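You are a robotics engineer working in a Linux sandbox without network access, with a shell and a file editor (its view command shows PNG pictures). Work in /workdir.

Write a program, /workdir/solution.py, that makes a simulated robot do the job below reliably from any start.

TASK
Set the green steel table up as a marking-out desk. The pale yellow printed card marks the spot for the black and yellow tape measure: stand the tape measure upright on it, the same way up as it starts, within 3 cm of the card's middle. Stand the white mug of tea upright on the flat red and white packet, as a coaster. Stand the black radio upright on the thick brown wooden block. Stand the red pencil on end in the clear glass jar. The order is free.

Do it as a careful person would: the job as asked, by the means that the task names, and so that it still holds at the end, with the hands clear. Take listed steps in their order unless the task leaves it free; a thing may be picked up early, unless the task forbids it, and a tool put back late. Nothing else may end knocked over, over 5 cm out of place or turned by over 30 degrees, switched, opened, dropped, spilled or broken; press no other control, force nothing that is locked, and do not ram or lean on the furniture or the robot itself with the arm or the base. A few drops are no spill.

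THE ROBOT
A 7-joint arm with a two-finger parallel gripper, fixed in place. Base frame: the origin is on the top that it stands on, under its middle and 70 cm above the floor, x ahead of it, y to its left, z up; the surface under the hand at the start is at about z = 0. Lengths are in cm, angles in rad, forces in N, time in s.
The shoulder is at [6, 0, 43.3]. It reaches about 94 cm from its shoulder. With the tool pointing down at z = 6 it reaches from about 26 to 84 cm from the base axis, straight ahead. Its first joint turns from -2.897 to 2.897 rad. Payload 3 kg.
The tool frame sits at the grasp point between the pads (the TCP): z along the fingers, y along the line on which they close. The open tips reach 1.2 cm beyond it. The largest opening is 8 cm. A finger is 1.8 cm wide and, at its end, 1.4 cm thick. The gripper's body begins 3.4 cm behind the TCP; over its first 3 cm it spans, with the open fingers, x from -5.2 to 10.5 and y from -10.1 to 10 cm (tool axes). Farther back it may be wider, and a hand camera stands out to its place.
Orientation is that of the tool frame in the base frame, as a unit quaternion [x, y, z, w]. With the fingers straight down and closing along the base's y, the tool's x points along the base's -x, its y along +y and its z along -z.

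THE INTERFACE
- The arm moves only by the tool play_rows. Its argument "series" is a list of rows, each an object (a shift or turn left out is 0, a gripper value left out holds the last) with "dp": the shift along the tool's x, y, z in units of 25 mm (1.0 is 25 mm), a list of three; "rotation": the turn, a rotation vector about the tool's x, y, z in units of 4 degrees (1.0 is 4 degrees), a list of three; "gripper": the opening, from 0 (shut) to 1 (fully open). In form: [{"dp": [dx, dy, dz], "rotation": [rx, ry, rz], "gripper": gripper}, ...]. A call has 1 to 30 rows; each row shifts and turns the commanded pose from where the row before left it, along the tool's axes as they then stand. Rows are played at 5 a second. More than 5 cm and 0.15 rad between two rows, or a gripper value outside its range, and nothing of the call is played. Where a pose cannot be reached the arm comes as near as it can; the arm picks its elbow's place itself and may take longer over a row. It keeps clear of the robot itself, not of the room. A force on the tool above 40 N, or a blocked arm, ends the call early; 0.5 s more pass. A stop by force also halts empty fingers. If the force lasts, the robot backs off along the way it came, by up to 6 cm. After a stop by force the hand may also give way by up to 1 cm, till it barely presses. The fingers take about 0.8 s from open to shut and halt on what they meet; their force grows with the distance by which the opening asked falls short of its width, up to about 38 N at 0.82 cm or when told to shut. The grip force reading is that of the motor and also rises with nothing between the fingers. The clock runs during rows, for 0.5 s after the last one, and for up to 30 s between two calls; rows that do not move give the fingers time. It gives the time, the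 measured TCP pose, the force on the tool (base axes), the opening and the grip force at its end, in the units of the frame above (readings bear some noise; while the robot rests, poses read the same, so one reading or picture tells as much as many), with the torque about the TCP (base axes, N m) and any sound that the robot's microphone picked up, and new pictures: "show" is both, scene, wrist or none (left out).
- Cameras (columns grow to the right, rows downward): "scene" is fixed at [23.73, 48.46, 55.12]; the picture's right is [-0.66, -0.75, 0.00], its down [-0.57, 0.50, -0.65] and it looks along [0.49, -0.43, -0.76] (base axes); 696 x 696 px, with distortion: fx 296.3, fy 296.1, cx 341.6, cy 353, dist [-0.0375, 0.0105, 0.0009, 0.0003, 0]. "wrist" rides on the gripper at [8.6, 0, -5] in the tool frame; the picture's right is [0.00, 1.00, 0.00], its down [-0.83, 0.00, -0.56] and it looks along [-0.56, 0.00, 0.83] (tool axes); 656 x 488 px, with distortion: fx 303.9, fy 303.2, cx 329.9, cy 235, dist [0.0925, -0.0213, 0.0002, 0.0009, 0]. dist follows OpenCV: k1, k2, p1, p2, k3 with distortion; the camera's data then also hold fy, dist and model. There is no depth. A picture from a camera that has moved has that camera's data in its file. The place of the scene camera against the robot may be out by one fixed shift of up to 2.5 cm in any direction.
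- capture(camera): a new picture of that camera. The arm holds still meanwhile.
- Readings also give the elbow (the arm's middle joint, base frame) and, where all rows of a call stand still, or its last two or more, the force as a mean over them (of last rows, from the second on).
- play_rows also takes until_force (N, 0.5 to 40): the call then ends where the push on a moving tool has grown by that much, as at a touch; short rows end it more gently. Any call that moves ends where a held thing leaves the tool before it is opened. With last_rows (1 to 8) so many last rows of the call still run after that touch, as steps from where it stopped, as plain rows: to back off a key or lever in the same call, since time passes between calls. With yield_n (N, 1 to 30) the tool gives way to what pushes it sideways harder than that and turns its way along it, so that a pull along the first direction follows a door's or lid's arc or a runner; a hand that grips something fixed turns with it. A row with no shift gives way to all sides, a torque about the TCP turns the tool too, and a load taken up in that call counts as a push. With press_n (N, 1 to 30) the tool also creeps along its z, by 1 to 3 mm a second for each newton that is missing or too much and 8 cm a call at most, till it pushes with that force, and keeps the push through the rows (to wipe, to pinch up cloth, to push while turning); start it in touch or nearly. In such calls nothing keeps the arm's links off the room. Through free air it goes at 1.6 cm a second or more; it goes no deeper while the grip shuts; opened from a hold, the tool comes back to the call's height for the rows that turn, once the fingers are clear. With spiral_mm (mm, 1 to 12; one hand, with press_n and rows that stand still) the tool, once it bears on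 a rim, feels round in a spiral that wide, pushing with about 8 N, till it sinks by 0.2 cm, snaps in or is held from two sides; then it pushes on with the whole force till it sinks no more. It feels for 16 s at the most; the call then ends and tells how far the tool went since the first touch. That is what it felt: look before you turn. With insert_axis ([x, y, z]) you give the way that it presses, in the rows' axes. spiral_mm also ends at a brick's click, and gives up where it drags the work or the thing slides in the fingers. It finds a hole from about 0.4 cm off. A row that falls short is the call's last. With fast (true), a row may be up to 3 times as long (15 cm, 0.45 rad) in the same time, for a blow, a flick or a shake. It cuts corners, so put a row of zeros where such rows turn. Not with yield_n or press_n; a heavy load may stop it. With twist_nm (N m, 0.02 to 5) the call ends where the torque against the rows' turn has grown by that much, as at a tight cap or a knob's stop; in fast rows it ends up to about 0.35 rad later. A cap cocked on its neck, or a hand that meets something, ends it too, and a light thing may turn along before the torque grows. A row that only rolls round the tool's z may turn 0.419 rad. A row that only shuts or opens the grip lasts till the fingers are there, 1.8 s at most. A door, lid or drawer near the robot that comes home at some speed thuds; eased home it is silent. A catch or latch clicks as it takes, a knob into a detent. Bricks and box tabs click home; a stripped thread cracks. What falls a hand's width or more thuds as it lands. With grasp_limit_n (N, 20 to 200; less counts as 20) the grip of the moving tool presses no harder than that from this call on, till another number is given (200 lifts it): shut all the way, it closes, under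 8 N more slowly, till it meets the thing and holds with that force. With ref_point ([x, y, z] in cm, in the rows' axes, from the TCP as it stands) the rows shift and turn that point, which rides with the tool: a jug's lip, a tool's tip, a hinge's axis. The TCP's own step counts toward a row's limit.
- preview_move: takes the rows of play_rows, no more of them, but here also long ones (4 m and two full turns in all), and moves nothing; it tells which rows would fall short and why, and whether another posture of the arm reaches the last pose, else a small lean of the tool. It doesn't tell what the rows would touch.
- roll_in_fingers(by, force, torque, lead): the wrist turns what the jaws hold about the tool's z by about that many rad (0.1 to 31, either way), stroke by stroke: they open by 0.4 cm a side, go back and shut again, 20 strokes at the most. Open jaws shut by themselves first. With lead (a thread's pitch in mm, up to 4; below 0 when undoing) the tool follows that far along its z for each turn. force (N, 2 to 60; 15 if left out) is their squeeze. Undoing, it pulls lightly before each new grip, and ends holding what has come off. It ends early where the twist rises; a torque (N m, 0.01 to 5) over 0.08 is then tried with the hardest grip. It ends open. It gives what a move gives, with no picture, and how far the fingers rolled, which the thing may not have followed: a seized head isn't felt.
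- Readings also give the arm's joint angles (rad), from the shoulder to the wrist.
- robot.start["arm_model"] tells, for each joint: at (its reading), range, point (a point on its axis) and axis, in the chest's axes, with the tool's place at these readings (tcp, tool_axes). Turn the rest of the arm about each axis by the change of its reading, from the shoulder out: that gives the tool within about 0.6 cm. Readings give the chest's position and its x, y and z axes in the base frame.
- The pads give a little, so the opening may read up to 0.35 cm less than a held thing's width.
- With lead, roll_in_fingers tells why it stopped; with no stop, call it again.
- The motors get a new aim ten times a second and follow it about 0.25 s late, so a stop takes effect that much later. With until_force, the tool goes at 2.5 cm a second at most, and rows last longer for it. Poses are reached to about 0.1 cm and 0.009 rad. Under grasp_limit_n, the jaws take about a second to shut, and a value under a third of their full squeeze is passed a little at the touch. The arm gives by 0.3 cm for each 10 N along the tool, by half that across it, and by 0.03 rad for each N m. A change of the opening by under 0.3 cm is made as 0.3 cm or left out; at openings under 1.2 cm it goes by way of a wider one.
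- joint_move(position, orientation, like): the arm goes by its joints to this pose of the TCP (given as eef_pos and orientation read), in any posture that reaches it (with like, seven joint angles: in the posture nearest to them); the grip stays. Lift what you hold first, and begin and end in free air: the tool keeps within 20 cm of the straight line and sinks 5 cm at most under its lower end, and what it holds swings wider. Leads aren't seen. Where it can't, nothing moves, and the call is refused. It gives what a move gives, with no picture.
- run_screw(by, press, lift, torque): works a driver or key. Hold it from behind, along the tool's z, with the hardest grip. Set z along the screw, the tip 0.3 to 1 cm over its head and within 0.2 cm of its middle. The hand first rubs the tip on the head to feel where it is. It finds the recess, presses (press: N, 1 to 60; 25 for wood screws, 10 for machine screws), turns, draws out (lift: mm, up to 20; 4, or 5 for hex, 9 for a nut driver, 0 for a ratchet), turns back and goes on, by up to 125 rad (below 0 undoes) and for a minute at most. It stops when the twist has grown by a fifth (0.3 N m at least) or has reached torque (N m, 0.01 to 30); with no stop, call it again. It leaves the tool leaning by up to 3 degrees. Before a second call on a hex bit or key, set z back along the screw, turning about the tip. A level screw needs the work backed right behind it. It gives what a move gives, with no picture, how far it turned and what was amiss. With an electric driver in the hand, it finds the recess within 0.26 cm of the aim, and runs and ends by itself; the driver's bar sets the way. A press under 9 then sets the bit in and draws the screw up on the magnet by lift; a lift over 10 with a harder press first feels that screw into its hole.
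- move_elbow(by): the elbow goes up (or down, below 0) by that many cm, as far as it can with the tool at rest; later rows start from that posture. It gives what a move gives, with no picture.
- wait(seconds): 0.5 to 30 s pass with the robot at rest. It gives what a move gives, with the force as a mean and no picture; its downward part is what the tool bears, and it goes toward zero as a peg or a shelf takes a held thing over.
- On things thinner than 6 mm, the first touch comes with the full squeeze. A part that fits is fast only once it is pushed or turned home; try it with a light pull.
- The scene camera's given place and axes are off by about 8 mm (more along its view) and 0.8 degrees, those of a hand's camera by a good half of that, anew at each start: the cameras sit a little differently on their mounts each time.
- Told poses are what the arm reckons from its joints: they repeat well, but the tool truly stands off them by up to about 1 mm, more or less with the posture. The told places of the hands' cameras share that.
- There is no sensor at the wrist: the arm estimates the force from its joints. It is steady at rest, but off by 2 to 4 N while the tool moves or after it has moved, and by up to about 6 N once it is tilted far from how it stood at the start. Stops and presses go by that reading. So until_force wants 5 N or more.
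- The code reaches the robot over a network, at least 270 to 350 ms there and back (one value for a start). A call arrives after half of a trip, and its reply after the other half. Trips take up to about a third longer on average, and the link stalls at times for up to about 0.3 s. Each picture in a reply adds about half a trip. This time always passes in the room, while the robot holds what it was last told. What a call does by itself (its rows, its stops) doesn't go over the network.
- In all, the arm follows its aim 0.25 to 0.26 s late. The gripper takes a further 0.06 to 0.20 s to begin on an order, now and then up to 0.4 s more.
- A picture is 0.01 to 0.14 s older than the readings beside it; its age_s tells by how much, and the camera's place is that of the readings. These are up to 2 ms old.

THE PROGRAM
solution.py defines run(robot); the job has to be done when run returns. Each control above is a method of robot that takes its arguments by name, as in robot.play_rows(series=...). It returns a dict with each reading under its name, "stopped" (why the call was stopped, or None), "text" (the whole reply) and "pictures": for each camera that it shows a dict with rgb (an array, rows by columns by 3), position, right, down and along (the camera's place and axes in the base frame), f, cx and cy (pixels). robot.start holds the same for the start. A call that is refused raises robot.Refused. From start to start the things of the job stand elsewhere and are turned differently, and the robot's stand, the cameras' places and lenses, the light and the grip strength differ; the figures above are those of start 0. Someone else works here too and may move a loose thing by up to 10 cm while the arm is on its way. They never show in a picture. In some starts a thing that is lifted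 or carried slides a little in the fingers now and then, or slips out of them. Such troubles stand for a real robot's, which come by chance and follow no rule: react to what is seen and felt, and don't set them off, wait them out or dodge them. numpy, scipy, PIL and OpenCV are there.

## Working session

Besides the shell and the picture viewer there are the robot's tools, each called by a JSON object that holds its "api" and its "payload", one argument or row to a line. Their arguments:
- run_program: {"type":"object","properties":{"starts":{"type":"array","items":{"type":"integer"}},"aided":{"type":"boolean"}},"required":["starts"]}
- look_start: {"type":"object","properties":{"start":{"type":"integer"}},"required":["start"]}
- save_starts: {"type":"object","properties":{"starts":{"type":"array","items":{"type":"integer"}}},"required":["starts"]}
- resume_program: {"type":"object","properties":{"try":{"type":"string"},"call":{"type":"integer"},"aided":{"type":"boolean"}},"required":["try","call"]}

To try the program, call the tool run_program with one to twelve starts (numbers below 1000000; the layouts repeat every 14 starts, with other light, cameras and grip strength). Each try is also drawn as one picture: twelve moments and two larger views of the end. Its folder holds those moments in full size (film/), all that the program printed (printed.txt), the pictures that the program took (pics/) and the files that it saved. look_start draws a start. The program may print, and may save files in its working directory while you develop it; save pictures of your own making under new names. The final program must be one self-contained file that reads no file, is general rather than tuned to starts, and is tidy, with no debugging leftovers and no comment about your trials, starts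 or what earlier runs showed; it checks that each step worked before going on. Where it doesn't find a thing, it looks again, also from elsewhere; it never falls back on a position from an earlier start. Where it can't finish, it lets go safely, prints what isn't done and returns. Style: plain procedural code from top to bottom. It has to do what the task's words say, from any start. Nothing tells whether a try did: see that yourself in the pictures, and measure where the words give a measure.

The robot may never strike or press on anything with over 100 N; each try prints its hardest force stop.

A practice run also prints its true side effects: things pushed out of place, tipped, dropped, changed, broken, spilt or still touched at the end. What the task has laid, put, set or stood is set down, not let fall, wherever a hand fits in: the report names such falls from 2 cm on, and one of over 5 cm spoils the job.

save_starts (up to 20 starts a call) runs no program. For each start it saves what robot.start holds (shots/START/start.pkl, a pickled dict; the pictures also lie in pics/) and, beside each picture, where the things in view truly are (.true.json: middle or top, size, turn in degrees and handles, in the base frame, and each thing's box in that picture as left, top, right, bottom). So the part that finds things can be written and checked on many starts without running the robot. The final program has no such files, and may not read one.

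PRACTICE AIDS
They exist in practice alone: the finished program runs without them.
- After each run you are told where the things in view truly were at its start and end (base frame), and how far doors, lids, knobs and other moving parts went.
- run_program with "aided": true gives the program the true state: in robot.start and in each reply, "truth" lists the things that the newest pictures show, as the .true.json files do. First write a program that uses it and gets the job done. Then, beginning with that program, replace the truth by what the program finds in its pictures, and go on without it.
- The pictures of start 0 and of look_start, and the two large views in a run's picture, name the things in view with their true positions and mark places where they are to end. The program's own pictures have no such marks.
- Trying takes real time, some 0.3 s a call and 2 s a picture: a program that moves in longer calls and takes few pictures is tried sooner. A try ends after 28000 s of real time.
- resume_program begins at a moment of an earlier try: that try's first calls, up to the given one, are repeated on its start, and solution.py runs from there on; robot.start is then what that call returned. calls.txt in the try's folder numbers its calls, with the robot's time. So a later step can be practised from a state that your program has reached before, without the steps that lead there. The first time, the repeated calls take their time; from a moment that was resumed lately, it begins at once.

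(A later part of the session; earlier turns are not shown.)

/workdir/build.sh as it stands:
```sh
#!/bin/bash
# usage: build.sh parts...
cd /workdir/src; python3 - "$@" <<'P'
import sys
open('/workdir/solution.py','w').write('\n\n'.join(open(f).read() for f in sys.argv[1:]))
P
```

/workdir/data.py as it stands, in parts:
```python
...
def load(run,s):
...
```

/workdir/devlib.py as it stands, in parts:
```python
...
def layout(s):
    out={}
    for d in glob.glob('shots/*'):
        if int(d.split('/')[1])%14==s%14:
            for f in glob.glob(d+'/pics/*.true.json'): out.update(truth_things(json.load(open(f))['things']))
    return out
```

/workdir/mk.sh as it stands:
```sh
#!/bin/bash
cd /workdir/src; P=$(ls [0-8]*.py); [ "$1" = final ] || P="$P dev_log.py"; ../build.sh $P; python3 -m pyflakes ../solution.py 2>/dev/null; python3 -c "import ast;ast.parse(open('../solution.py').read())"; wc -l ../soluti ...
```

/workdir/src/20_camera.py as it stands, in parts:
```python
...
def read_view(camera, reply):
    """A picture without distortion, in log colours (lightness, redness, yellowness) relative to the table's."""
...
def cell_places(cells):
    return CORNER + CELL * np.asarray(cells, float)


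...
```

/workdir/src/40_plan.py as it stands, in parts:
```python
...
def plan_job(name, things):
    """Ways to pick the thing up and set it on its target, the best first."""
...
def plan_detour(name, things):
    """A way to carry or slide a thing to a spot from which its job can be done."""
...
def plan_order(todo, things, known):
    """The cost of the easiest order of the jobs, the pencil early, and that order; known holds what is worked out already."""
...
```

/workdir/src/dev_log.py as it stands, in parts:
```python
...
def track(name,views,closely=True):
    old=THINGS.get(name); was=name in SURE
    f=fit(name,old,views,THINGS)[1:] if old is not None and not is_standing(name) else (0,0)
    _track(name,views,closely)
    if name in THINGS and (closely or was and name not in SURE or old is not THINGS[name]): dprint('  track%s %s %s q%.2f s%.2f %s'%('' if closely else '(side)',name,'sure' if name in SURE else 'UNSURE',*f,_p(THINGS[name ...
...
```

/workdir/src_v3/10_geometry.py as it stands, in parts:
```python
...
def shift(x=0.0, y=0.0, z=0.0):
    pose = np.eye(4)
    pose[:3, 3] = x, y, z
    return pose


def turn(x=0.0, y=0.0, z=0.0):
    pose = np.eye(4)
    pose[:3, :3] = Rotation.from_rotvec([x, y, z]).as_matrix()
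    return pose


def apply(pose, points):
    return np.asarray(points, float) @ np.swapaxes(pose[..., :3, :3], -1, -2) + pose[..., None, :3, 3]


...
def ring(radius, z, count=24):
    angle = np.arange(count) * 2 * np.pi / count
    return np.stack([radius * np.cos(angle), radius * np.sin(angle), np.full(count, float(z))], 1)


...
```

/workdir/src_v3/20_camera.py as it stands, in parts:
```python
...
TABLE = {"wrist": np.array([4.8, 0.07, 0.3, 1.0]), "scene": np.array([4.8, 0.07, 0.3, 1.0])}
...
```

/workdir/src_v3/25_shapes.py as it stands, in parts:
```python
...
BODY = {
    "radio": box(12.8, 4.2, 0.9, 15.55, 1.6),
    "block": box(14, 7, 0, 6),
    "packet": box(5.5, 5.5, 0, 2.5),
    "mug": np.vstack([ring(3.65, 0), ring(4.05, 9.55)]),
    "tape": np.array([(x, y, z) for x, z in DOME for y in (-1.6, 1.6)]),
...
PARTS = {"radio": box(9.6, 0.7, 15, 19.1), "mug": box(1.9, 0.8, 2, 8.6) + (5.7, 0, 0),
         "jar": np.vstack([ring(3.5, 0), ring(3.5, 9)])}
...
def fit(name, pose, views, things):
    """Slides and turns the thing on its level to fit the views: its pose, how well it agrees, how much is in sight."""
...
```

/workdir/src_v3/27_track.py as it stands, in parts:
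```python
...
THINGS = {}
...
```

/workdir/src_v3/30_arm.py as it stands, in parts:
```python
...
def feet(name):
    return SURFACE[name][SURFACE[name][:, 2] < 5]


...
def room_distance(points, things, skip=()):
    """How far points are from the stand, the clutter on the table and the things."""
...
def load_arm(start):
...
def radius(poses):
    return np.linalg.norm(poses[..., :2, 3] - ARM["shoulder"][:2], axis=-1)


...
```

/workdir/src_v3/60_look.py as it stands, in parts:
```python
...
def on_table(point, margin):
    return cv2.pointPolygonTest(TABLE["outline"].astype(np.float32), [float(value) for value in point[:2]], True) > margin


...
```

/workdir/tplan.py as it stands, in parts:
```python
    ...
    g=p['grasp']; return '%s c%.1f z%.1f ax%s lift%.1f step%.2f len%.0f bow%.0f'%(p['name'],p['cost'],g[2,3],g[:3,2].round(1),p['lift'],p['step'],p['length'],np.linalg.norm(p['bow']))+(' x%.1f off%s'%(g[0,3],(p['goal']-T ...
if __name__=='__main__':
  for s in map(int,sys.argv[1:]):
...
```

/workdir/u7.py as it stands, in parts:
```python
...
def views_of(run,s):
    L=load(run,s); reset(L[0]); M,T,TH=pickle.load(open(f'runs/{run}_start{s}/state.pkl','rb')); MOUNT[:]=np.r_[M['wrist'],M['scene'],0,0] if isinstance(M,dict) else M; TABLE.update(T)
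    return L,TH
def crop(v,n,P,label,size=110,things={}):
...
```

View /workdir/v/a.png

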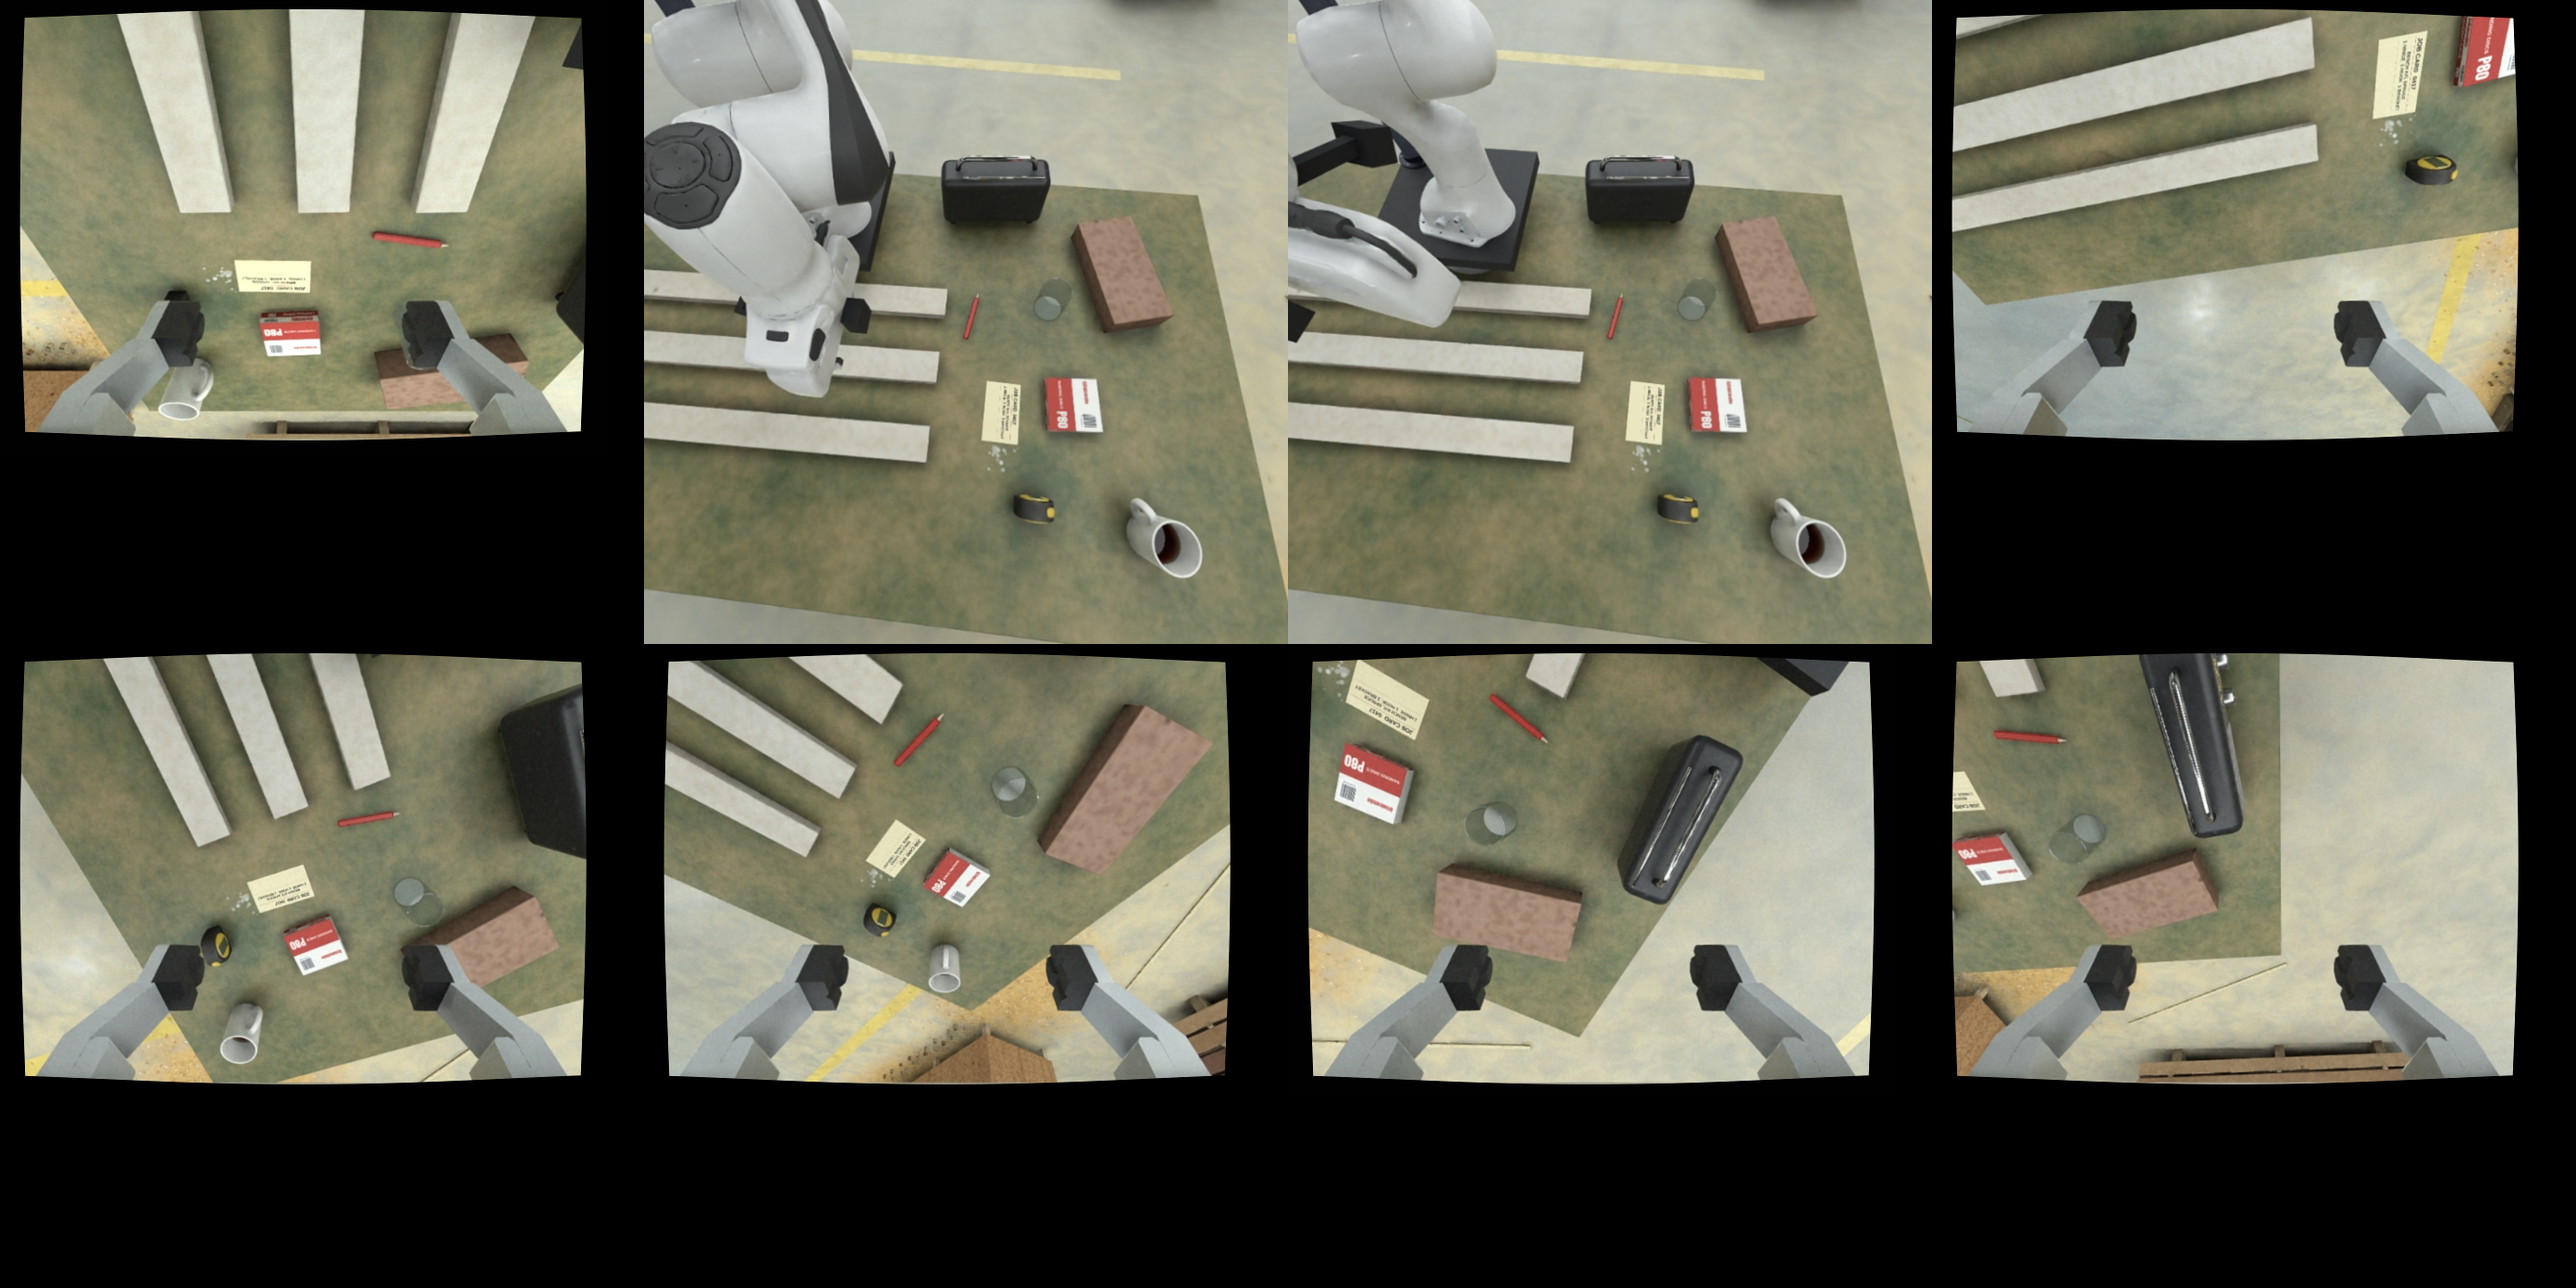

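```bash
cd /workdir && cat > u31.py <<'E'
from tplan import *
COL=dict(radio=(0,0,0),block=(40,70,140),mug=(255,0,0),packet=(200,200,0),tape=(0,140,255),card=(0,220,220),pencil=(0,0,255),jar=(255,0,255))
def pic(T,TB,label,k=1.9):
    im=np.full((int(180*k),int(130*k),3),255,np.uint8); px=lambda p:np.round(np.c_[(np.asarray(p)[:,0]+22)*k,(90-np.asarray(p)[:,1])*k]).astype(np.int32)
    if TB:
        cv2.fillConvexPoly(im,px(TB['outline']),(200,235,200))
        c=px(cell_places(2*np.argwhere(TB['clutter']==0))); c=c[(c>=0).all(1)&(c<im.shape[1::-1]).all(1)]; im[c[:,1],c[:,0]]=150
    for n,P in sorted(T.items(),key=lambda x:x[1][2,3]):
        for b in [BODY[n]]+([PARTS[n]] if n=='mug' else []): cv2.fillConvexPoly(im,cv2.convexHull(px(apply(P,b))),COL[n])
    for r in(30,78): cv2.polylines(im,[px(ring(r,0,60)+(6,0,0))],True,(120,120,120))
    cv2.putText(im,label,(3,14),0,.5,(0,0,0)); return cv2.copyMakeBorder(im,1,1,1,1,0)
def table_of(s):
    f=[x for x in sorted(glob.glob('runs/0*_start*/state.pkl')) if int(x.split('start')[1].split('/')[0])%14==s]
    return pickle.load(open(f[-1],'rb'))[1] if f else None
if __name__=='__main__':
  o=[]
  for s in range(14):
    T=layout(s); o.append(pic(T,table_of(s),str(s)))
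    print(s,{n:(round(float(np.hypot(P[0,3]-6,P[1,3])))) for n,P in sorted(T.items())})
  o.append(o[0]*0); cv2.imwrite('v/a.png',np.vstack([np.hstack(o[k:k+5]) for k in(0,5,10)]))
E
OMP_NUM_THREADS=1 python u31.py
```

```text
0 {'block': 82, 'card': 35, 'jar': 63, 'mug': 42, 'packet': 52, 'pencil': 47, 'radio': 73, 'tape': 33}
1 {'block': 57, 'card': 60, 'mug': 81, 'packet': 47, 'pencil': 35, 'radio': 32, 'tape': 70}
2 {'block': 73, 'card': 69, 'mug': 82, 'packet': 80, 'pencil': 66, 'radio': 34, 'tape': 84}
3 {'block': 67, 'card': 62, 'mug': 80, 'packet': 73, 'pencil': 52, 'radio': 29, 'tape': 79}
4 {'block': 68, 'card': 58, 'jar': 54, 'mug': 93, 'packet': 68, 'pencil': 39, 'radio': 38, 'tape': 76}
5 {'block': 85, 'card': 37, 'jar': 64, 'mug': 26, 'packet': 53, 'pencil': 48, 'radio': 76, 'tape': 44}
6 {'block': 67, 'card': 69, 'mug': 87, 'packet': 82, 'pencil': 63, 'radio': 41, 'tape': 71}
7 {'block': 83, 'card': 57, 'jar': 57, 'mug': 49, 'packet': 46, 'pencil': 50, 'radio': 63, 'tape': 28}
8 {'block': 64, 'card': 52, 'jar': 53, 'mug': 68, 'packet': 82, 'pencil': 67, 'radio': 35, 'tape': 60}
9 {'block': 65, 'card': 67, 'jar': 52, 'mug': 85, 'packet': 83, 'pencil': 58, 'radio': 35, 'tape': 72}
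10 {'block': 72, 'card': 76, 'jar': 62, 'mug': 82, 'packet': 72, 'pencil': 51, 'radio': 38, 'tape': 53}
11 {'block': 59, 'card': 54, 'mug': 82, 'packet': 62, 'pencil': 48, 'radio': 30, 'tape': 56}
12 {'block': 62, 'card': 43, 'jar': 67, 'mug': 72, 'packet': 60, 'pencil': 43, 'radio': 25, 'tape': 65}
13 {'block': 66, 'card': 66, 'jar': 46, 'mug': 86, 'packet': 72, 'pencil': 70, 'radio': 30, 'tape': 74}
```

View /workdir/v/a.png

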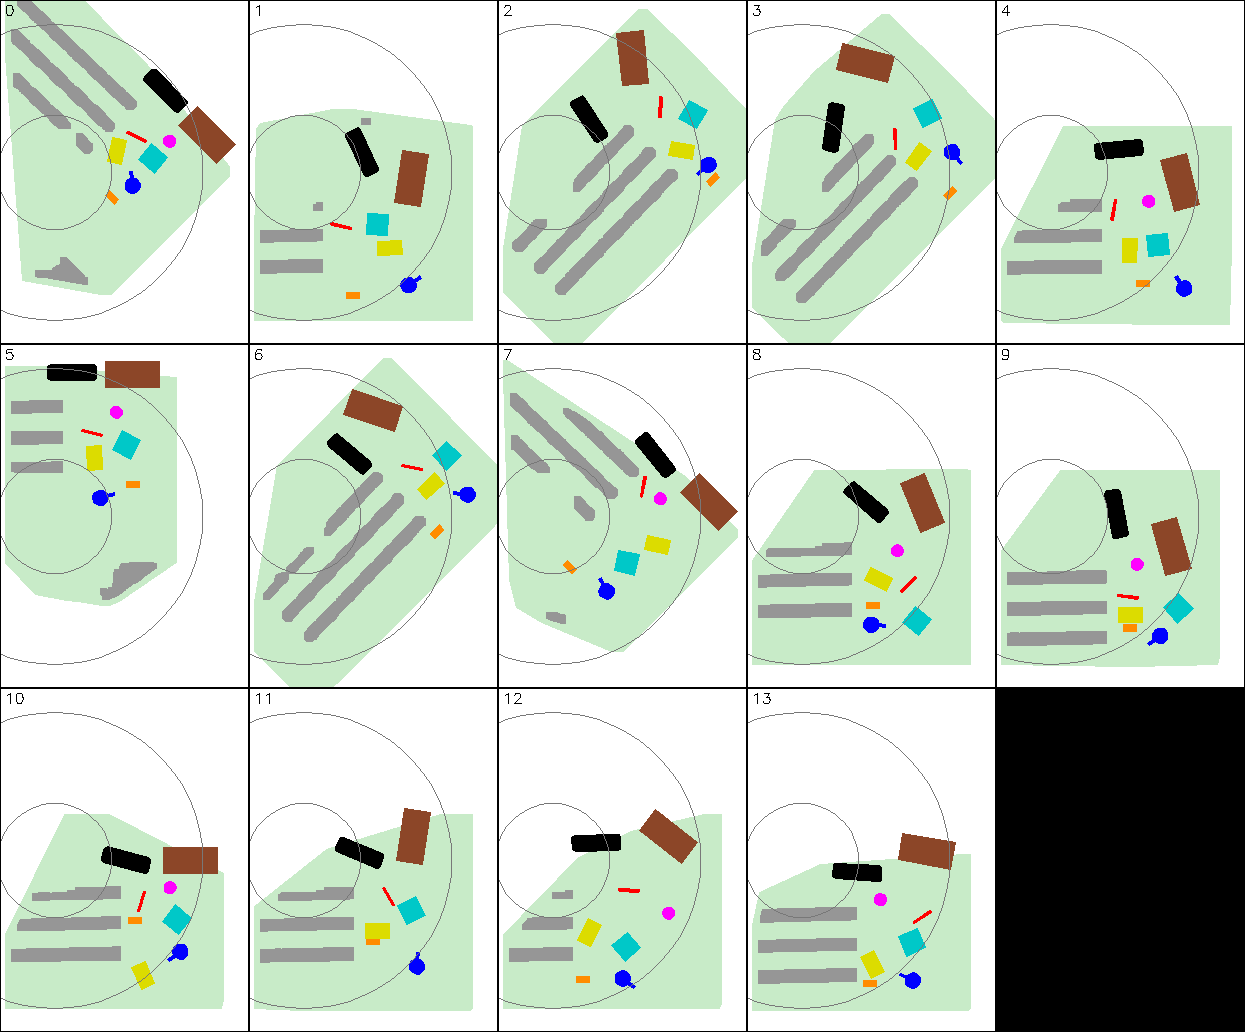

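```bash
cd /workdir && cat > u32.py <<'E'
from u31 import *
import re
JAR={1:(52,-12),2:(50,38),3:(52,33),6:(55,37),11:(57,-8)}
def base(s):
    f=[x for x in sorted(glob.glob('runs/0*_start*/state.pkl')) if int(x.split('start')[1].split('/')[0])%14==s][-1]
    M,TB,TH=pickle.load(open(f,'rb')); TABLE.update(TB); T=layout(s)
    if 'jar' not in T: T['jar']=TH['jar']
    load_arm(pickle.load(open(f'shots/{s}/start.pkl','rb'))); return T
def make(seed):
    rng=np.random.default_rng(seed); T=base(seed%14); out={}
    for n in('radio','block','mug','tape','card','packet','jar','pencil'):
        for k in range(300):
            P=shift(*rng.normal(0,3.5 if n in('radio','block') else 5,2))@T[n]@turn(z=0 if n=='tape' else rng.uniform(-3.14,3.14) if n not in('radio','block') else rng.normal(0,.6))
            pts=apply(P,feet(n)); pts[:,2]=np.minimum(pts[:,2],1)
            lim={'mug':88,'tape':84,'block':86,'radio':78,'pencil':76,'card':80,'packet':84,'jar':72}[n]
            if 25<radius(P)<lim and (on_table(P[:3,3],4) or not on_table(T[n][:3,3],4) and k>30) and room_distance(pts,out).min()>2: break
        else: return None
        out[n]=P
    return out
def solve(T,full):
    T=dict(T); todo=('pencil','mug','tape','radio'); log=[]; det=0
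    while todo:
        order=plan_order(todo,T,{})[1] if full else todo
        for n in order:
            P=plan_job(n,T)
            if not P and full:
                P=plan_detour(n,T)
                if P: log.append('DETOUR '+n); T[n]=P[0]['goal']; P=plan_job(n,T)
            if P: break
        else: return False,log+['STUCK %s'%(todo,)],T
        log.append('%s %.0f'%(n,P[0]['cost'])); T[n]=P[0]['goal']; todo=tuple(x for x in todo if x!=n)
    return True,log,T
if __name__=='__main__':
  for seed in range(int(sys.argv[1]),int(sys.argv[2]),int(sys.argv[3])):
    T=make(seed)
    if T is None: continue
    t=time.time(); ok,log,U=solve(T,False)
    if not ok: ok,log,U=solve(T,True)
    print(seed,ok,log,'%.0fs'%(time.time()-t),flush=True)
E
(OMP_NUM_THREADS=1 timeout 3000 python u32.py 0 168 2 > o0.txt 2>&1 & OMP_NUM_THREADS=1 timeout 3000 python u32.py 1 168 2 > o1.txt 2>&1; wait) ; cat o0.txt o1.txt | grep -c True; cat o0.txt o1.txt | grep -v True
```

```text
Still running in the background as job /tmp/bash_jobs.1000/9de1cc2fc5db (pid 5074).
```

```bash
cd /workdir; ls /tmp/bash_jobs.1000/9de1cc2fc5db; ps aux | grep u32 | head; cat o0.txt o1.txt | grep -c True; cat o0.txt o1.txt | grep -v True; tail -3 o0.txt o1.txt
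```

```text
pid
stderr
stdout
waiter
agent     5079  0.0  0.0   7696  3268 ?        S    Dec27   0:00 timeout 3000 python u32.py 1 168 2
agent     5101  0.0  0.0   4320  2668 ?        S    00:03   0:00 grep u32
157tail: option used in invalid context -- 3
```

```bash
cd /workdir && wc -l o0.txt o1.txt; cat o0.txt o1.txt | grep -v True; grep DETOUR o0.txt o1.txt | cut -c1-150; tail -n 4 o0.txt
```

```text
  84 o0.txt
  73 o1.txt
 157 total
o0.txt:88 True ['pencil 4', 'radio 2', 'DETOUR mug', 'mug 2', 'tape 0'] 66s
o0.txt:128 True ['DETOUR pencil', 'pencil 3', 'mug 6', 'radio 1', 'tape 1'] 71s
o0.txt:160 True ['pencil 4', 'DETOUR mug', 'mug 4', 'radio 1', 'tape 1'] 79s
o1.txt:25 True ['DETOUR pencil', 'pencil 7', 'radio 3', 'mug 7', 'tape 1'] 66s
o1.txt:47 True ['DETOUR pencil', 'pencil 5', 'radio 1', 'tape 1', 'mug 3'] 181s
o1.txt:69 True ['DETOUR pencil', 'pencil 6', 'mug 2', 'radio 3', 'tape 1'] 69s
o1.txt:83 True ['pencil 4', 'DETOUR mug', 'mug 3', 'radio 3', 'tape 3'] 81s
o1.txt:123 True ['DETOUR pencil', 'pencil 4', 'mug 2', 'radio 7', 'tape 0'] 71s
160 True ['pencil 4', 'DETOUR mug', 'mug 4', 'radio 1', 'tape 1'] 79s
162 True ['pencil 4', 'mug 2', 'tape 0', 'radio 1'] 6s
164 True ['pencil 8', 'mug 2', 'tape 1', 'radio 1'] 6s
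166 True ['pencil 4', 'mug 2', 'tape 0', 'radio 5'] 6s
```

```bash
cd /workdir && kill -- -$(cat /tmp/bash_jobs.1000/9de1cc2fc5db/pid); cat o0.txt o1.txt | grep -vc True; ./mk.sh && python -c "import ast;ast.parse(open('solution.py').read())" && wc -l solution.py
```

```text
0
1519 ../solution.py
1519 solution.py
```

{"api": "run_program", "payload": {
  "starts": [130,118,120,122,123,124,125,126]
}}

```text
start 130: the program ran to its end; ended at 480 s after 150 calls; force stops 0; side effects: none; picture: runs/013_start130/film.png
truly, at the start (base frame, cm): tape measure middle [54.4, -58.4, 3.3], turned 0.0 degrees; job card middle [47.7, -41.0, 0.0], turned -91.0 degrees; mug middle [75.3, -59.6, 4.8], turned 124.0 degrees; disc packet middle [62.5, -38.2, 1.3], turned -86.0 degrees; radio middle [41.9, 12.1, 9.6], turned -174.0 degrees; timber offcut middle [74.1, -5.2, 3.0], turned 105.0 degrees; carpenter pencil middle [39.2, -19.7, 0.4], turned 80.0 degrees; brush jar top [57.6, -15.2, 0.4], turned 83.0 degrees; brush jar middle [57.6, -15.2, 4.5], turned 83.0 degrees
truly, at the end (base frame, cm): tape measure middle [48.0, -41.0, 3.4], turned -1.0 degrees; job card middle [47.7, -41.0, 0.0], turned -91.0 degrees; mug middle [61.1, -37.1, 7.2], turned 138.0 degrees; disc packet middle [62.5, -38.2, 1.2], turned -86.0 degrees; radio middle [73.9, -4.9, 15.6], turned 104.0 degrees; timber offcut middle [74.1, -5.2, 3.0], turned 105.0 degrees; carpenter pencil middle [57.8, -14.9, 5.9], turned 89.0 degrees; brush jar top [57.6, -15.2, 0.4], turned 83.0 degrees; brush jar middle [57.6, -15.2, 4.5], turned 83.0 degrees
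truly, parts that move: radio volume knob turns from 0 (shut) to 270 (open) degrees: 0 at the start, 0 to 0 on the way, 0 at the end; radio tuning knob turns from 0 (shut) to 270 (open) degrees: 159.9 at the start, 159.9 to 159.9 on the way, 159.9 at the end

start 118: the program ran to its end; ended at 332 s after 126 calls; force stops 0; side effects: none; picture: runs/013_start118/film.png
truly, at the start (base frame, cm): tape measure middle [76.3, -8.0, 3.3], turned 45.0 degrees; job card middle [72.9, 15.9, 0.0], turned 43.0 degrees; mug middle [90.6, 11.7, 4.8], turned 172.0 degrees; disc packet middle [81.4, 31.9, 1.3], turned 45.0 degrees; radio middle [30.1, 32.9, 9.6], turned -41.0 degrees; timber offcut middle [42.7, 55.9, 3.0], turned -19.0 degrees; carpenter pencil middle [63.1, 25.7, 0.4], turned 168.0 degrees; brush jar top [61.3, 39.2, 0.4], turned -66.0 degrees; long timber middle [26.7, -21.4, 1.3], turned 46.0 degrees; long timber middle [38.0, -32.7, 1.3], turned 46.0 degrees
truly, at the end (base frame, cm): tape measure middle [72.9, 16.0, 3.4], turned 58.0 degrees; job card middle [72.9, 15.9, 0.0], turned 43.0 degrees; mug middle [79.6, 32.3, 7.2], turned -177.0 degrees; disc packet middle [81.4, 31.9, 1.2], turned 45.0 degrees; radio middle [43.2, 56.6, 15.6], turned -20.0 degrees; timber offcut middle [42.7, 55.9, 3.0], turned -19.0 degrees; carpenter pencil middle [62.2, 37.9, 5.8], turned 129.0 degrees; brush jar top [61.3, 39.2, 0.4], turned -66.0 degrees; radio tuning knob middle [50.7, 48.4, 11.6], turned to 0.0 degrees (shut 0.0, open 270.0); radio volume knob middle [46.3, 50.0, 11.6], turned to 0.0 degrees (shut 0.0, open 270.0); brush jar middle [61.3, 39.2, 4.5], turned -66.0 degrees
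truly, parts that move: radio tuning knob turns from 0 (shut) to 270 (open) degrees: 0 at the start, 0 to 0 on the way, 0 at the end; radio volume knob turns from 0 (shut) to 270 (open) degrees: 0 at the start, 0 to 0 on the way, 0 at the end

start 120: the program ran to its end; ended at 423 s after 138 calls; force stops 0; side effects: none; picture: runs/013_start120/film.png
truly, at the start (base frame, cm): tape measure middle [43.5, -46.8, 3.3], turned 0.0 degrees; job card middle [46.4, -33.1, 0.0], turned 154.0 degrees; mug middle [44.4, -57.1, 4.8], turned -3.0 degrees; disc packet middle [66.6, -54.9, 1.3], turned -130.0 degrees; radio middle [40.0, 7.6, 9.6], turned -41.0 degrees; timber offcut middle [69.6, 7.0, 3.0], turned 112.0 degrees; carpenter pencil middle [62.3, -35.7, 0.4], turned 45.0 degrees; brush jar top [56.2, -18.1, 0.4], turned -65.0 degrees; brush jar middle [56.2, -18.1, 4.5], turned -65.0 degrees; radio tuning knob middle [44.0, -2.8, 5.6], turned to 0.0 degrees (shut 0.0, open 270.0); radio volume knob middle [40.5, 0.3, 5.6], turned to 0.0 degrees (shut 0.0, open 270.0)
truly, at the end (base frame, cm): tape measure middle [46.5, -33.1, 3.4], turned 4.0 degrees; job card middle [46.4, -33.1, 0.0], turned 154.0 degrees; mug middle [67.6, -53.3, 7.2], turned 47.0 degrees; disc packet middle [66.6, -54.9, 1.2], turned -130.0 degrees; radio middle [70.3, 7.6, 15.6], turned -70.0 degrees; timber offcut middle [69.6, 7.0, 3.0], turned 112.0 degrees; carpenter pencil middle [56.2, -18.0, 5.9], turned 148.0 degrees; brush jar top [56.2, -18.1, 0.4], turned -65.0 degrees; radio tuning knob middle [68.9, -3.5, 11.6], turned to 0.0 degrees (shut 0.0, open 270.0); brush jar middle [56.2, -18.1, 4.5], turned -65.0 degrees; radio volume knob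 middle [67.3, 0.9, 11.6], turned to 0.0 degrees (shut 0.0, open 270.0)
truly, parts that move: radio tuning knob turns from 0 (shut) to 270 (open) degrees: 0 at the start, 0 to 0 on the way, 0 at the end; radio volume knob turns from 0 (shut) to 270 (open) degrees: 0 at the start, 0 to 0 on the way, 0 at the end

start 122: the program ran to its end; ended at 364 s after 141 calls; force stops 0; side effects: none; picture: runs/013_start122/film.png
truly, at the start (base frame, cm): tape measure middle [48.1, -31.5, 3.3], turned 0.0 degrees; job card middle [52.7, -60.4, 0.0], turned -66.0 degrees; mug middle [70.7, -49.1, 4.8], turned -144.0 degrees; disc packet middle [70.4, -31.1, 1.3], turned -129.0 degrees; radio middle [43.5, 0.2, 9.6], turned -15.0 degrees; timber offcut middle [77.5, 0.0, 3.0], turned 0.0 degrees; carpenter pencil middle [51.7, -21.5, 0.4], turned 73.0 degrees; brush jar top [66.7, -14.3, 0.4], turned -28.0 degrees; radio volume knob middle [47.2, -6.1, 5.6], turned to 0.0 degrees (shut 0.0, open 270.0); radio tuning knob middle [51.8, -7.3, 5.6], turned to 0.0 degrees (shut 0.0, open 270.0); brush jar middle [66.7, -14.3, 4.5], turned -28.0 degrees
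truly, at the end (base frame, cm): tape measure middle [52.8, -60.3, 3.4], turned -6.0 degrees; job card middle [52.7, -60.4, 0.0], turned -66.0 degrees; mug middle [69.1, -32.3, 7.2], turned -132.0 degrees; disc packet middle [70.4, -31.1, 1.2], turned -129.0 degrees; radio middle [77.6, 0.6, 15.6], turned -1.0 degrees; timber offcut middle [77.5, 0.0, 3.0], turned 0.0 degrees; carpenter pencil middle [66.9, -14.1, 5.9], turned 32.0 degrees; brush jar top [66.7, -14.3, 0.4], turned -28.0 degrees; radio volume knob middle [82.8, -4.7, 11.6], turned to 0.0 degrees (shut 0.0, open 270.0); brush jar middle [66.7, -14.3, 4.5], turned -28.0 degrees; radio tuning knob middle [87.5, -4.7, 11.6], turned to 0.0 degrees (shut 0.0, open 270.0)
truly, parts that move: radio volume knob turns from 0 (shut) to 270 (open) degrees: 0 at the start, 0 to 0 on the way, 0 at the end; radio tuning knob turns from 0 (shut) to 270 (open) degrees: 0 at the start, 0 to 0 on the way, 0 at the end

start 123: the program ran to its end; ended at 394 s after 134 calls; force stops 0; side effects: none; picture: runs/013_start123/film.png
truly, at the start (base frame, cm): tape measure middle [42.3, -42.5, 3.3], turned 0.0 degrees; job card middle [45.0, -37.0, 0.0], turned 0.0 degrees; mug middle [65.7, -54.1, 4.8], turned 86.0 degrees; disc packet middle [62.6, -26.3, 1.3], turned 117.0 degrees; radio middle [35.4, 4.0, 9.6], turned 157.0 degrees; timber offcut middle [63.7, 12.7, 3.0], turned 81.0 degrees; carpenter pencil middle [50.6, -19.0, 0.4], turned -59.0 degrees; brush jar top [39.0, -23.0, 0.4], turned -125.0 degrees; brush jar middle [39.0, -23.0, 4.5], turned -125.0 degrees
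truly, at the end (base frame, cm): tape measure middle [45.0, -36.9, 3.4], turned 0.0 degrees; job card middle [45.0, -37.0, 0.0], turned 0.0 degrees; mug middle [62.0, -24.4, 7.2], turned 105.0 degrees; disc packet middle [62.6, -26.3, 1.2], turned 117.0 degrees; radio middle [64.4, 12.8, 15.6], turned -101.0 degrees; timber offcut middle [63.7, 12.7, 3.0], turned 81.0 degrees; carpenter pencil middle [40.0, -22.4, 5.6], turned 18.0 degrees; brush jar middle [39.0, -23.0, 4.5], turned -125.0 degrees; radio tuning knob middle [57.4, 4.1, 11.6], turned to 0.0 degrees (shut 0.0, open 270.0); radio volume knob middle [58.3, 8.7, 11.6], turned to 0.0 degrees (shut 0.0, open 270.0)
truly, parts that move: radio volume knob turns from 0 (shut) to 270 (open) degrees: 0 at the start, 0 to 0 on the way, 0 at the end; radio tuning knob turns from 0 (shut) to 270 (open) degrees: 0 at the start, 0 to 0 on the way, 0 at the end

start 124: the program ran to its end; ended at 640 s after 189 calls; force stops 0; side effects: none; picture: runs/013_start124/film.png
truly, at the start (base frame, cm): tape measure middle [21.9, -62.7, 3.3], turned 0.0 degrees; job card middle [25.3, -38.1, 0.0], turned 64.0 degrees; mug middle [44.3, -63.2, 4.8], turned -38.0 degrees; disc packet middle [44.6, -45.4, 1.3], turned 41.0 degrees; radio middle [29.0, 9.3, 9.6], turned -178.0 degrees; timber offcut middle [67.0, 12.7, 3.0], turned -38.0 degrees; carpenter pencil middle [46.2, -15.7, 0.4], turned 177.0 degrees; brush jar top [67.1, -27.8, 0.4], turned 115.0 degrees
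truly, at the end (base frame, cm): tape measure middle [25.4, -38.1, 3.4], turned 4.0 degrees; job card middle [25.3, -38.1, 0.0], turned 64.0 degrees; mug middle [45.9, -46.6, 7.2], turned -34.0 degrees; disc packet middle [44.6, -45.4, 1.2], turned 41.0 degrees; radio middle [68.2, 11.9, 15.6], turned 143.0 degrees; timber offcut middle [67.0, 12.7, 3.0], turned -38.0 degrees; carpenter pencil middle [67.2, -27.8, 5.9], turned -90.0 degrees; brush jar top [67.1, -27.8, 0.4], turned 114.0 degrees
truly, parts that move: radio volume knob turns from 0 (shut) to 270 (open) degrees: 0 at the start, 0 to 0 on the way, 0 at the end; radio tuning knob turns from 0 (shut) to 270 (open) degrees: 0 at the start, 0 to 0 on the way, 0 at the end

start 125: the program ran to its end; ended at 320 s after 113 calls; force stops 0; side effects: none; picture: runs/013_start125/film.png
truly, at the start (base frame, cm): tape measure middle [41.8, -64.8, 3.3], turned 0.0 degrees; job card middle [43.3, -54.8, 0.0], turned -62.0 degrees; mug middle [62.9, -62.5, 4.8], turned 155.0 degrees; disc packet middle [64.0, -43.1, 1.3], turned 23.0 degrees; radio middle [35.3, -6.3, 9.6], turned -4.0 degrees; timber offcut middle [71.7, 4.8, 3.0], turned 170.0 degrees; carpenter pencil middle [69.4, -29.8, 0.4], turned 34.0 degrees; brush jar top [47.4, -20.6, 0.4], turned 114.0 degrees; radio volume knob middle [40.1, -11.8, 5.6], turned to 0.0 degrees (shut 0.0, open 270.0); radio tuning knob middle [44.8, -12.1, 5.6], turned to 0.0 degrees (shut 0.0, open 270.0); brush jar middle [47.4, -20.6, 4.5], turned 114.0 degrees
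truly, at the end (base frame, cm): tape measure middle [43.4, -54.8, 3.4], turned -2.0 degrees; job card middle [43.3, -54.8, 0.0], turned -62.0 degrees; mug middle [62.3, -43.1, 7.2], turned 167.0 degrees; disc packet middle [64.0, -43.1, 1.2], turned 23.0 degrees; radio middle [70.6, 6.2, 15.6], turned -13.0 degrees; timber offcut middle [71.7, 4.8, 3.0], turned 170.0 degrees; carpenter pencil middle [47.4, -20.7, 5.9], turned 106.0 degrees; brush jar top [47.4, -20.6, 0.4], turned 114.0 degrees; brush jar middle [47.4, -20.6, 4.5], turned 114.0 degrees
truly, parts that move: radio volume knob turns from 0 (shut) to 270 (open) degrees: 0 at the start, 0 to 0 on the way, 0 at the end; radio tuning knob turns from 0 (shut) to 270 (open) degrees: 0 at the start, 0 to 0 on the way, 0 at the end

start 126: the program ran to its end; ended at 678 s after 215 calls; force stops 0; side effects: none; picture: runs/013_start126/film.png
truly, at the start (base frame, cm): tape measure middle [36.1, -13.2, 3.3], turned -45.0 degrees; job card middle [38.6, 11.3, 0.0], turned -102.0 degrees; mug middle [46.8, -5.3, 4.8], turned 98.0 degrees; disc packet middle [57.6, 7.4, 1.3], turned 50.0 degrees; radio middle [64.3, 43.2, 9.6], turned -45.0 degrees; timber offcut middle [86.1, 19.7, 3.0], turned -45.0 degrees; carpenter pencil middle [49.1, 18.6, 0.4], turned 153.0 degrees; brush jar top [66.4, 16.5, 0.4], turned 6.0 degrees
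truly, at the end (base frame, cm): tape measure middle [38.6, 11.4, 3.4], turned 19.0 degrees; job card middle [38.6, 11.3, 0.0], turned -102.0 degrees; mug middle [57.2, 9.3, 7.2], turned 111.0 degrees; disc packet middle [57.6, 7.4, 1.2], turned 50.0 degrees; radio middle [86.8, 20.3, 15.6], turned -45.0 degrees; timber offcut middle [86.1, 19.7, 3.0], turned -45.0 degrees; carpenter pencil middle [66.2, 16.5, 5.9], turned -166.0 degrees; brush jar top [66.4, 16.5, 0.4], turned 6.0 degrees; brush jar middle [66.4, 16.5, 4.5], turned 6.0 degrees; radio volume knob middle [86.8, 13.0, 11.6], turned to 0.0 degrees (shut 0.0, open 270.0); radio tuning knob middle [90.0, 9.7, 11.6], turned to 0.0 degrees (shut 0.0, open 270.0)
truly, parts that move: radio volume knob turns from 0 (shut) to 270 (open) degrees: 0 at the start, 0 to 0 on the way, 0 at the end; radio tuning knob turns from 0 (shut) to 270 (open) degrees: 0 at the start, 0 to 0 on the way, 0 at the end
```

```bash
cd /workdir && python rep.py 013; cat runs/013_*/printed.txt
```

```text
118 : pencil->jar c6.2 dz0.10 OK | mug->packet c6.6 dz0.16 OK | radio->block c0.7 dz-0.28 OK | tape->card c0.4 dz0.01 OK |
120 : pencil->jar c3.8 [#22 play_ 4  t72 [65.44, -32.28, 3.07] F [1.5, 0.7, 0.1] gap 0.0 stopped in row 1: the held thing left the tool] NOCARRY dz-7.49 LOST pencil LOST pencil FAIL | pencil->jar c3.8 nopick FAIL | pencil->jar c3.8 {LOCATE pencil False} dz0.03 OK | mug->packet c2.6 dz0.19 OK | radio->block c1.6 dz-0.30 OK | tape->card c0.5 dz-0.01 OK |
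122 : radio->block c1.2 dz-0.21 OK | pencil->jar c5.1 dz-0.03 OK | mug->packet c2.5 dz0.48 OK | tape->card c0.7 SLID NOCARRY dz1.47 ANEW None len4 dz0.04 FAIL | tape->card c0.6 dz0.04 OK |
123 : pencil->jar c5.3 dz-0.25 OK | radio->block c3.8 SLID NOCARRY dz-5.72 ANEW None len14 dz-0.17 FAIL | radio->block c1.4 dz-0.28 OK | mug->packet c2.8 dz0.23 OK | tape->card c0.4 dz0.02 OK |
124 : pencil->jar c3.3 dz-0.36 OK | mug->packet c2.0 dz0.13 OK | radio->block c7.2 {track(side) mug sure q0.69 s1.00 (41.4 -45.0 2.5 y-42)} nopick FAIL | mug->packet c1.0 nopick OK | radio->block c7.1 {track(side) mug sure q0.69 s1.00 (41.4 -45.0 2.5 y-42)} nopick FAIL | mug->packet c1.0 nopick OK | radio->block c7.2 {track(side) mug sure q0.68 s1.00 (41.3 -45.1 2.5 y-42)} nopick FAIL | mug->packet c1.0 nopick OK | radio->block c7.1 {track(side) mug sure q0.69 s1.00 (41.4 -45.0 2.5 y-42)} nopick FAIL | mug->packet c1.0 nopick OK | radio->block c7.2 {track(side) mug sure q0.68 s1.00 (41.3 -45.1 2.5 y-42)} nopick FAIL | mug->packet c1.0 nopick OK | radio->block c7.2 {track(side) mug sure q0.68 s1.00 (41.4 -45.0 2.5 y-42)} nopick FAIL | tape->card c0.6 {track(side) mug sure q0.58 s1.03 (43.9 -45.3 2.5 y-39)} NOCARRY dz1.39 ANEW card len11 dz-0.08 OK | {track(side) mug sure q0.68 s1.00 (41.4 -45.0 2.5 y-42)} radio->block c7.2 dz0.87 OK | mug->packet c1.0 nopick OK | {track(side) mug sure q0.67 s1.09 (41.4 -45.0 2.5 y-42)} mug->packet c1.0 nopick OK |
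125 : pencil->jar c4.0 {LOCATE pencil False} dz0.22 OK | mug->packet c6.0 dz0.11 OK | radio->block c2.8 dz-0.18 OK | tape->card c0.5 {track(side) radio sure q0.67 s0.67 (71.2 6.9 6.0 y-18)} dz-0.01 OK |
126 : [#18 joint_move REFUSED it found no way there; nothing moved] [#20 joint_move REFUSED it found no way there; nothing moved] [#22 joint_move REFUSED it found no way there; nothing moved] [#23 joint_move REFUSED it found no way there; nothing moved] [#25 joint_move REFUSED it found no way there; nothing moved] [#26 joint_move REFUSED it found no way there; nothing moved] pencil->jar c3.7 dz-0.18 OK | mug->packet c1.9 dz0.52 OK | radio->block c3.2 {track(side) mug sure q0.43 s0.67 (53.5 5.4 2.5 y18)} nopick FAIL | mug->packet c1.0 nopick OK | radio->block c3.2 {track(side) mug sure q0.52 s0.67 (53.4 5.4 2.5 y-153)} nopick FAIL | mug->packet c1.1 nopick OK | radio->block c3.2 {track(side) mug sure q0.44 s0.66 (53.5 5.4 2.5 y18)} nopick FAIL | mug->packet c1.0 nopick OK | radio->block c3.2 {track(side) mug sure q0.47 s0.69 (53.5 5.4 2.5 y18)} nopick FAIL | mug->packet c1.0 nopick OK | radio->block c3.2 {track(side) mug sure q0.49 s0.67 (53.5 5.4 2.5 y18)} nopick FAIL | mug->packet c1.0 nopick OK | radio->block c3.2 {track(side) mug sure q0.50 s0.66 (53.5 5.5 2.5 y18)} nopick FAIL | tape->card c0.8 SLID NOCARRY dz1.43 ANEW None len8 dz0.06 {track(side) packet sure q0.68 s0.81 (58.4 8.1 0.0 y48)} {track(side) mug sure q0.35 s1.70 (57.8 7.7 2.5 y111)} FAIL | tape->card c0.7 dz-0.03 OK | radio->block c3.2 {track(side) packet sure q0.88 s0.78 (57.6 7.4 0.0 y50)} {track(side) mug sure q0.41 s0.80 (53.3 5.3 2.5 y54)} NOCARRY dz1.92 ANEW block len0 dz-0.38 {track(side) mug sure q0.31 s1.70 (57.8 7.9 2.5 y111)} OK |
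130 : pencil->jar c3.6 nopick FAIL | pencil->jar c4.0 dz-0.17 OK | PLAN NONE of 0 mug->None c7.2 dz0.03 FAIL | PLAN NONE of 0 mug->None c4.5 dz0.04 FAIL | mug->packet c2.1 dz0.18 OK | radio->block c1.6 dz-0.25 OK | tape->card c0.6 dz-0.03 OK |
```

```bash
cd /workdir && cat > u33.py <<'E'
from u7 import *
o=[]
for s in (124,126):
    L,TH=views_of('013',s); txt=open(f'runs/013_start{s}/dev.txt').read().split('\n')
    k=[i for i,l in enumerate(txt) if 'track(side) mug' in l][0]; print('\n'.join(txt[k-4:k+3]))
    n=int([l for l in txt[:k] if l.startswith('   #')][-1].split()[0][1:]); r=[r for r in L if r.get('n')==n][0]; T=r['things']
    V=[read_view(c,r) for c in r['pictures']]
    for v in V:
        P,q,si=fit('mug',T['mug'],[v],T); print(v['camera'],T['mug'][:3,3],P[:3,3],q,si)
        if si>0:
            THINGS.clear(); THINGS.update(T); track('mug',V,False)
            o+=[crop(v,'mug',T['mug'],'%d %s was'%(s,v['camera']),150),crop(v,'mug',THINGS['mug'],'new',150)]
cv2.imwrite('v/a.png',np.hstack([x for x in o if x is not None]))
E
OMP_NUM_THREADS=1 python u33.py; grep -B3 -A14 "#18 " runs/013_start126/dev.txt | cut -c1-170
```

```text
PLAN radio->block c7.2 g[ 1.5 -0.1 17.6] ax[-0.17 -0.17 -0.97] lift8 place(68.2 11.6 23.6 y140)
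   #65 play_ 11  t204 [31.39, 10.05, 26.55] F [0.5, 0.9, 2.5] gap 3.63 q [0.4, -0.4, 0.0, 3.0, -0.1, 0.8, 0.5]
   #66 play_ 1 both t205 [31.38, 10.05, 26.54] F [0.6, 0.9, 2.5] gap 3.63 q [0.4, -0.4, 0.0, 3.0, -0.1, 0.8, 0.5]
  LOCATE mug True (41.4 -45.0 2.5 y-42)
  track(side) mug sure q0.69 s1.00 (41.4 -45.0 2.5 y-42)
  track radio sure q0.87 s1.41 (29.2 9.4 0.0 y3)
PICK radio False
scene [ 44.4  -45.69   2.5 ] [ 44.57 -45.63   2.5 ] 0.6848768684290141 1.0
wrist [ 44.4  -45.69   2.5 ] [ 44.4  -45.69   2.5 ] 0.0 0.0
PLAN radio->block c3.2 g[ 0.  -0.1 17.3] ax[-0.09 -0.09 -0.99] lift8 place(86.2 19.7 23.3 y-45)
   #79 play_ 9  t224 [63.34, 42.85, 26.23] F [-1.0, 0.1, -0.5] gap 3.62 q [0.6, 0.6, 0.0, 1.6, -0.1, 0.8, -1.6]
   #80 play_ 1 both t225 [63.33, 42.86, 26.26] F [-1.0, 0.1, -0.5] gap 3.62 q [0.6, 0.6, 0.0, 1.6, -0.1, 0.8, -1.6]
  LOCATE mug True (53.5 5.4 2.5 y18)
  track(side) mug sure q0.43 s0.67 (53.5 5.4 2.5 y18)
  track radio sure q0.79 s1.78 (64.2 43.0 0.0 y134)
PICK radio False
scene [57.81  7.69  2.5 ] [55.11  7.06  2.5 ] 0.4325951402313677 0.671875
wrist [57.81  7.69  2.5 ] [57.81  7.69  2.5 ] 0.0 0.0
  LOCATE card True (38.6 11.3 0.0 y78)
  LOCATE pencil True (49.2 18.6 0.0 y153)
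  LOCATE jar True (66.4 16.4 0.0 y0)
   #18 joint_move REFUSED it found no way there; nothing moved
   #19 joint 0  t64 [23.95, 37.98, 39.98] F [0.4, 0.5, 0.7] gap 8.0 q [1.7, 0.2, -0.7, 2.0, 0.2, 1.8, -1.3]
   #20 joint_move REFUSED it found no way there; nothing moved
   #21 joint 0  t66 [34.17, 31.11, 39.99] F [-1.4, 0.9, 1.3] gap 8.0 q [2.1, 0.5, -1.5, 2.0, 0.3, 1.8, -1.9]
   #22 joint_move REFUSED it found no way there; nothing moved
   #23 joint_move REFUSED it found no way there; nothing moved
   #24 joint 0  t68 [37.21, 28.11, 40.02] F [-0.5, 0.4, 1.4] gap 8.0 q [2.3, 0.8, -1.8, 2.2, 0.6, 1.6, -2.3]
   #25 joint_move REFUSED it found no way there; nothing moved
   #26 joint_move REFUSED it found no way there; nothing moved
   #27 joint 0  t75 [45.28, 20.62, 40.0] F [-0.3, -0.6, 0.3] gap 8.0 q [0.5, -0.3, -0.0, 2.5, -0.0, 1.0, 1.0]
PLAN pencil->jar c3.7 g[4.4 0.  1.4] ax[-0.  0. -1.] lift11 place(66.7 15.5 10.3 y85)
   #29 play_ 14  t78 [45.33, 20.65, 10.4] F [-0.9, -1.1, 1.4] gap 3.58 q [0.5, 0.5, 0.0, 2.5, 0.0, 0.2, 1.0]
   #30 play_ 1 both t80 [45.32, 20.64, 10.42] F [-0.7, -1.0, 1.5] gap 3.58 q [0.5, 0.5, 0.0, 2.5, 0.0, 0.2, 1.0]
  track pencil sure q0.97 s1.55 (49.3 18.6 0.0 y153)
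   #31 play_ 8  t83 [45.35, 20.6, 5.59] F [-0.4, 0.2, 1.6] gap 3.58 q [0.5, 0.6, 0.0, 2.5, 0.0, 0.1, 0.9]
```

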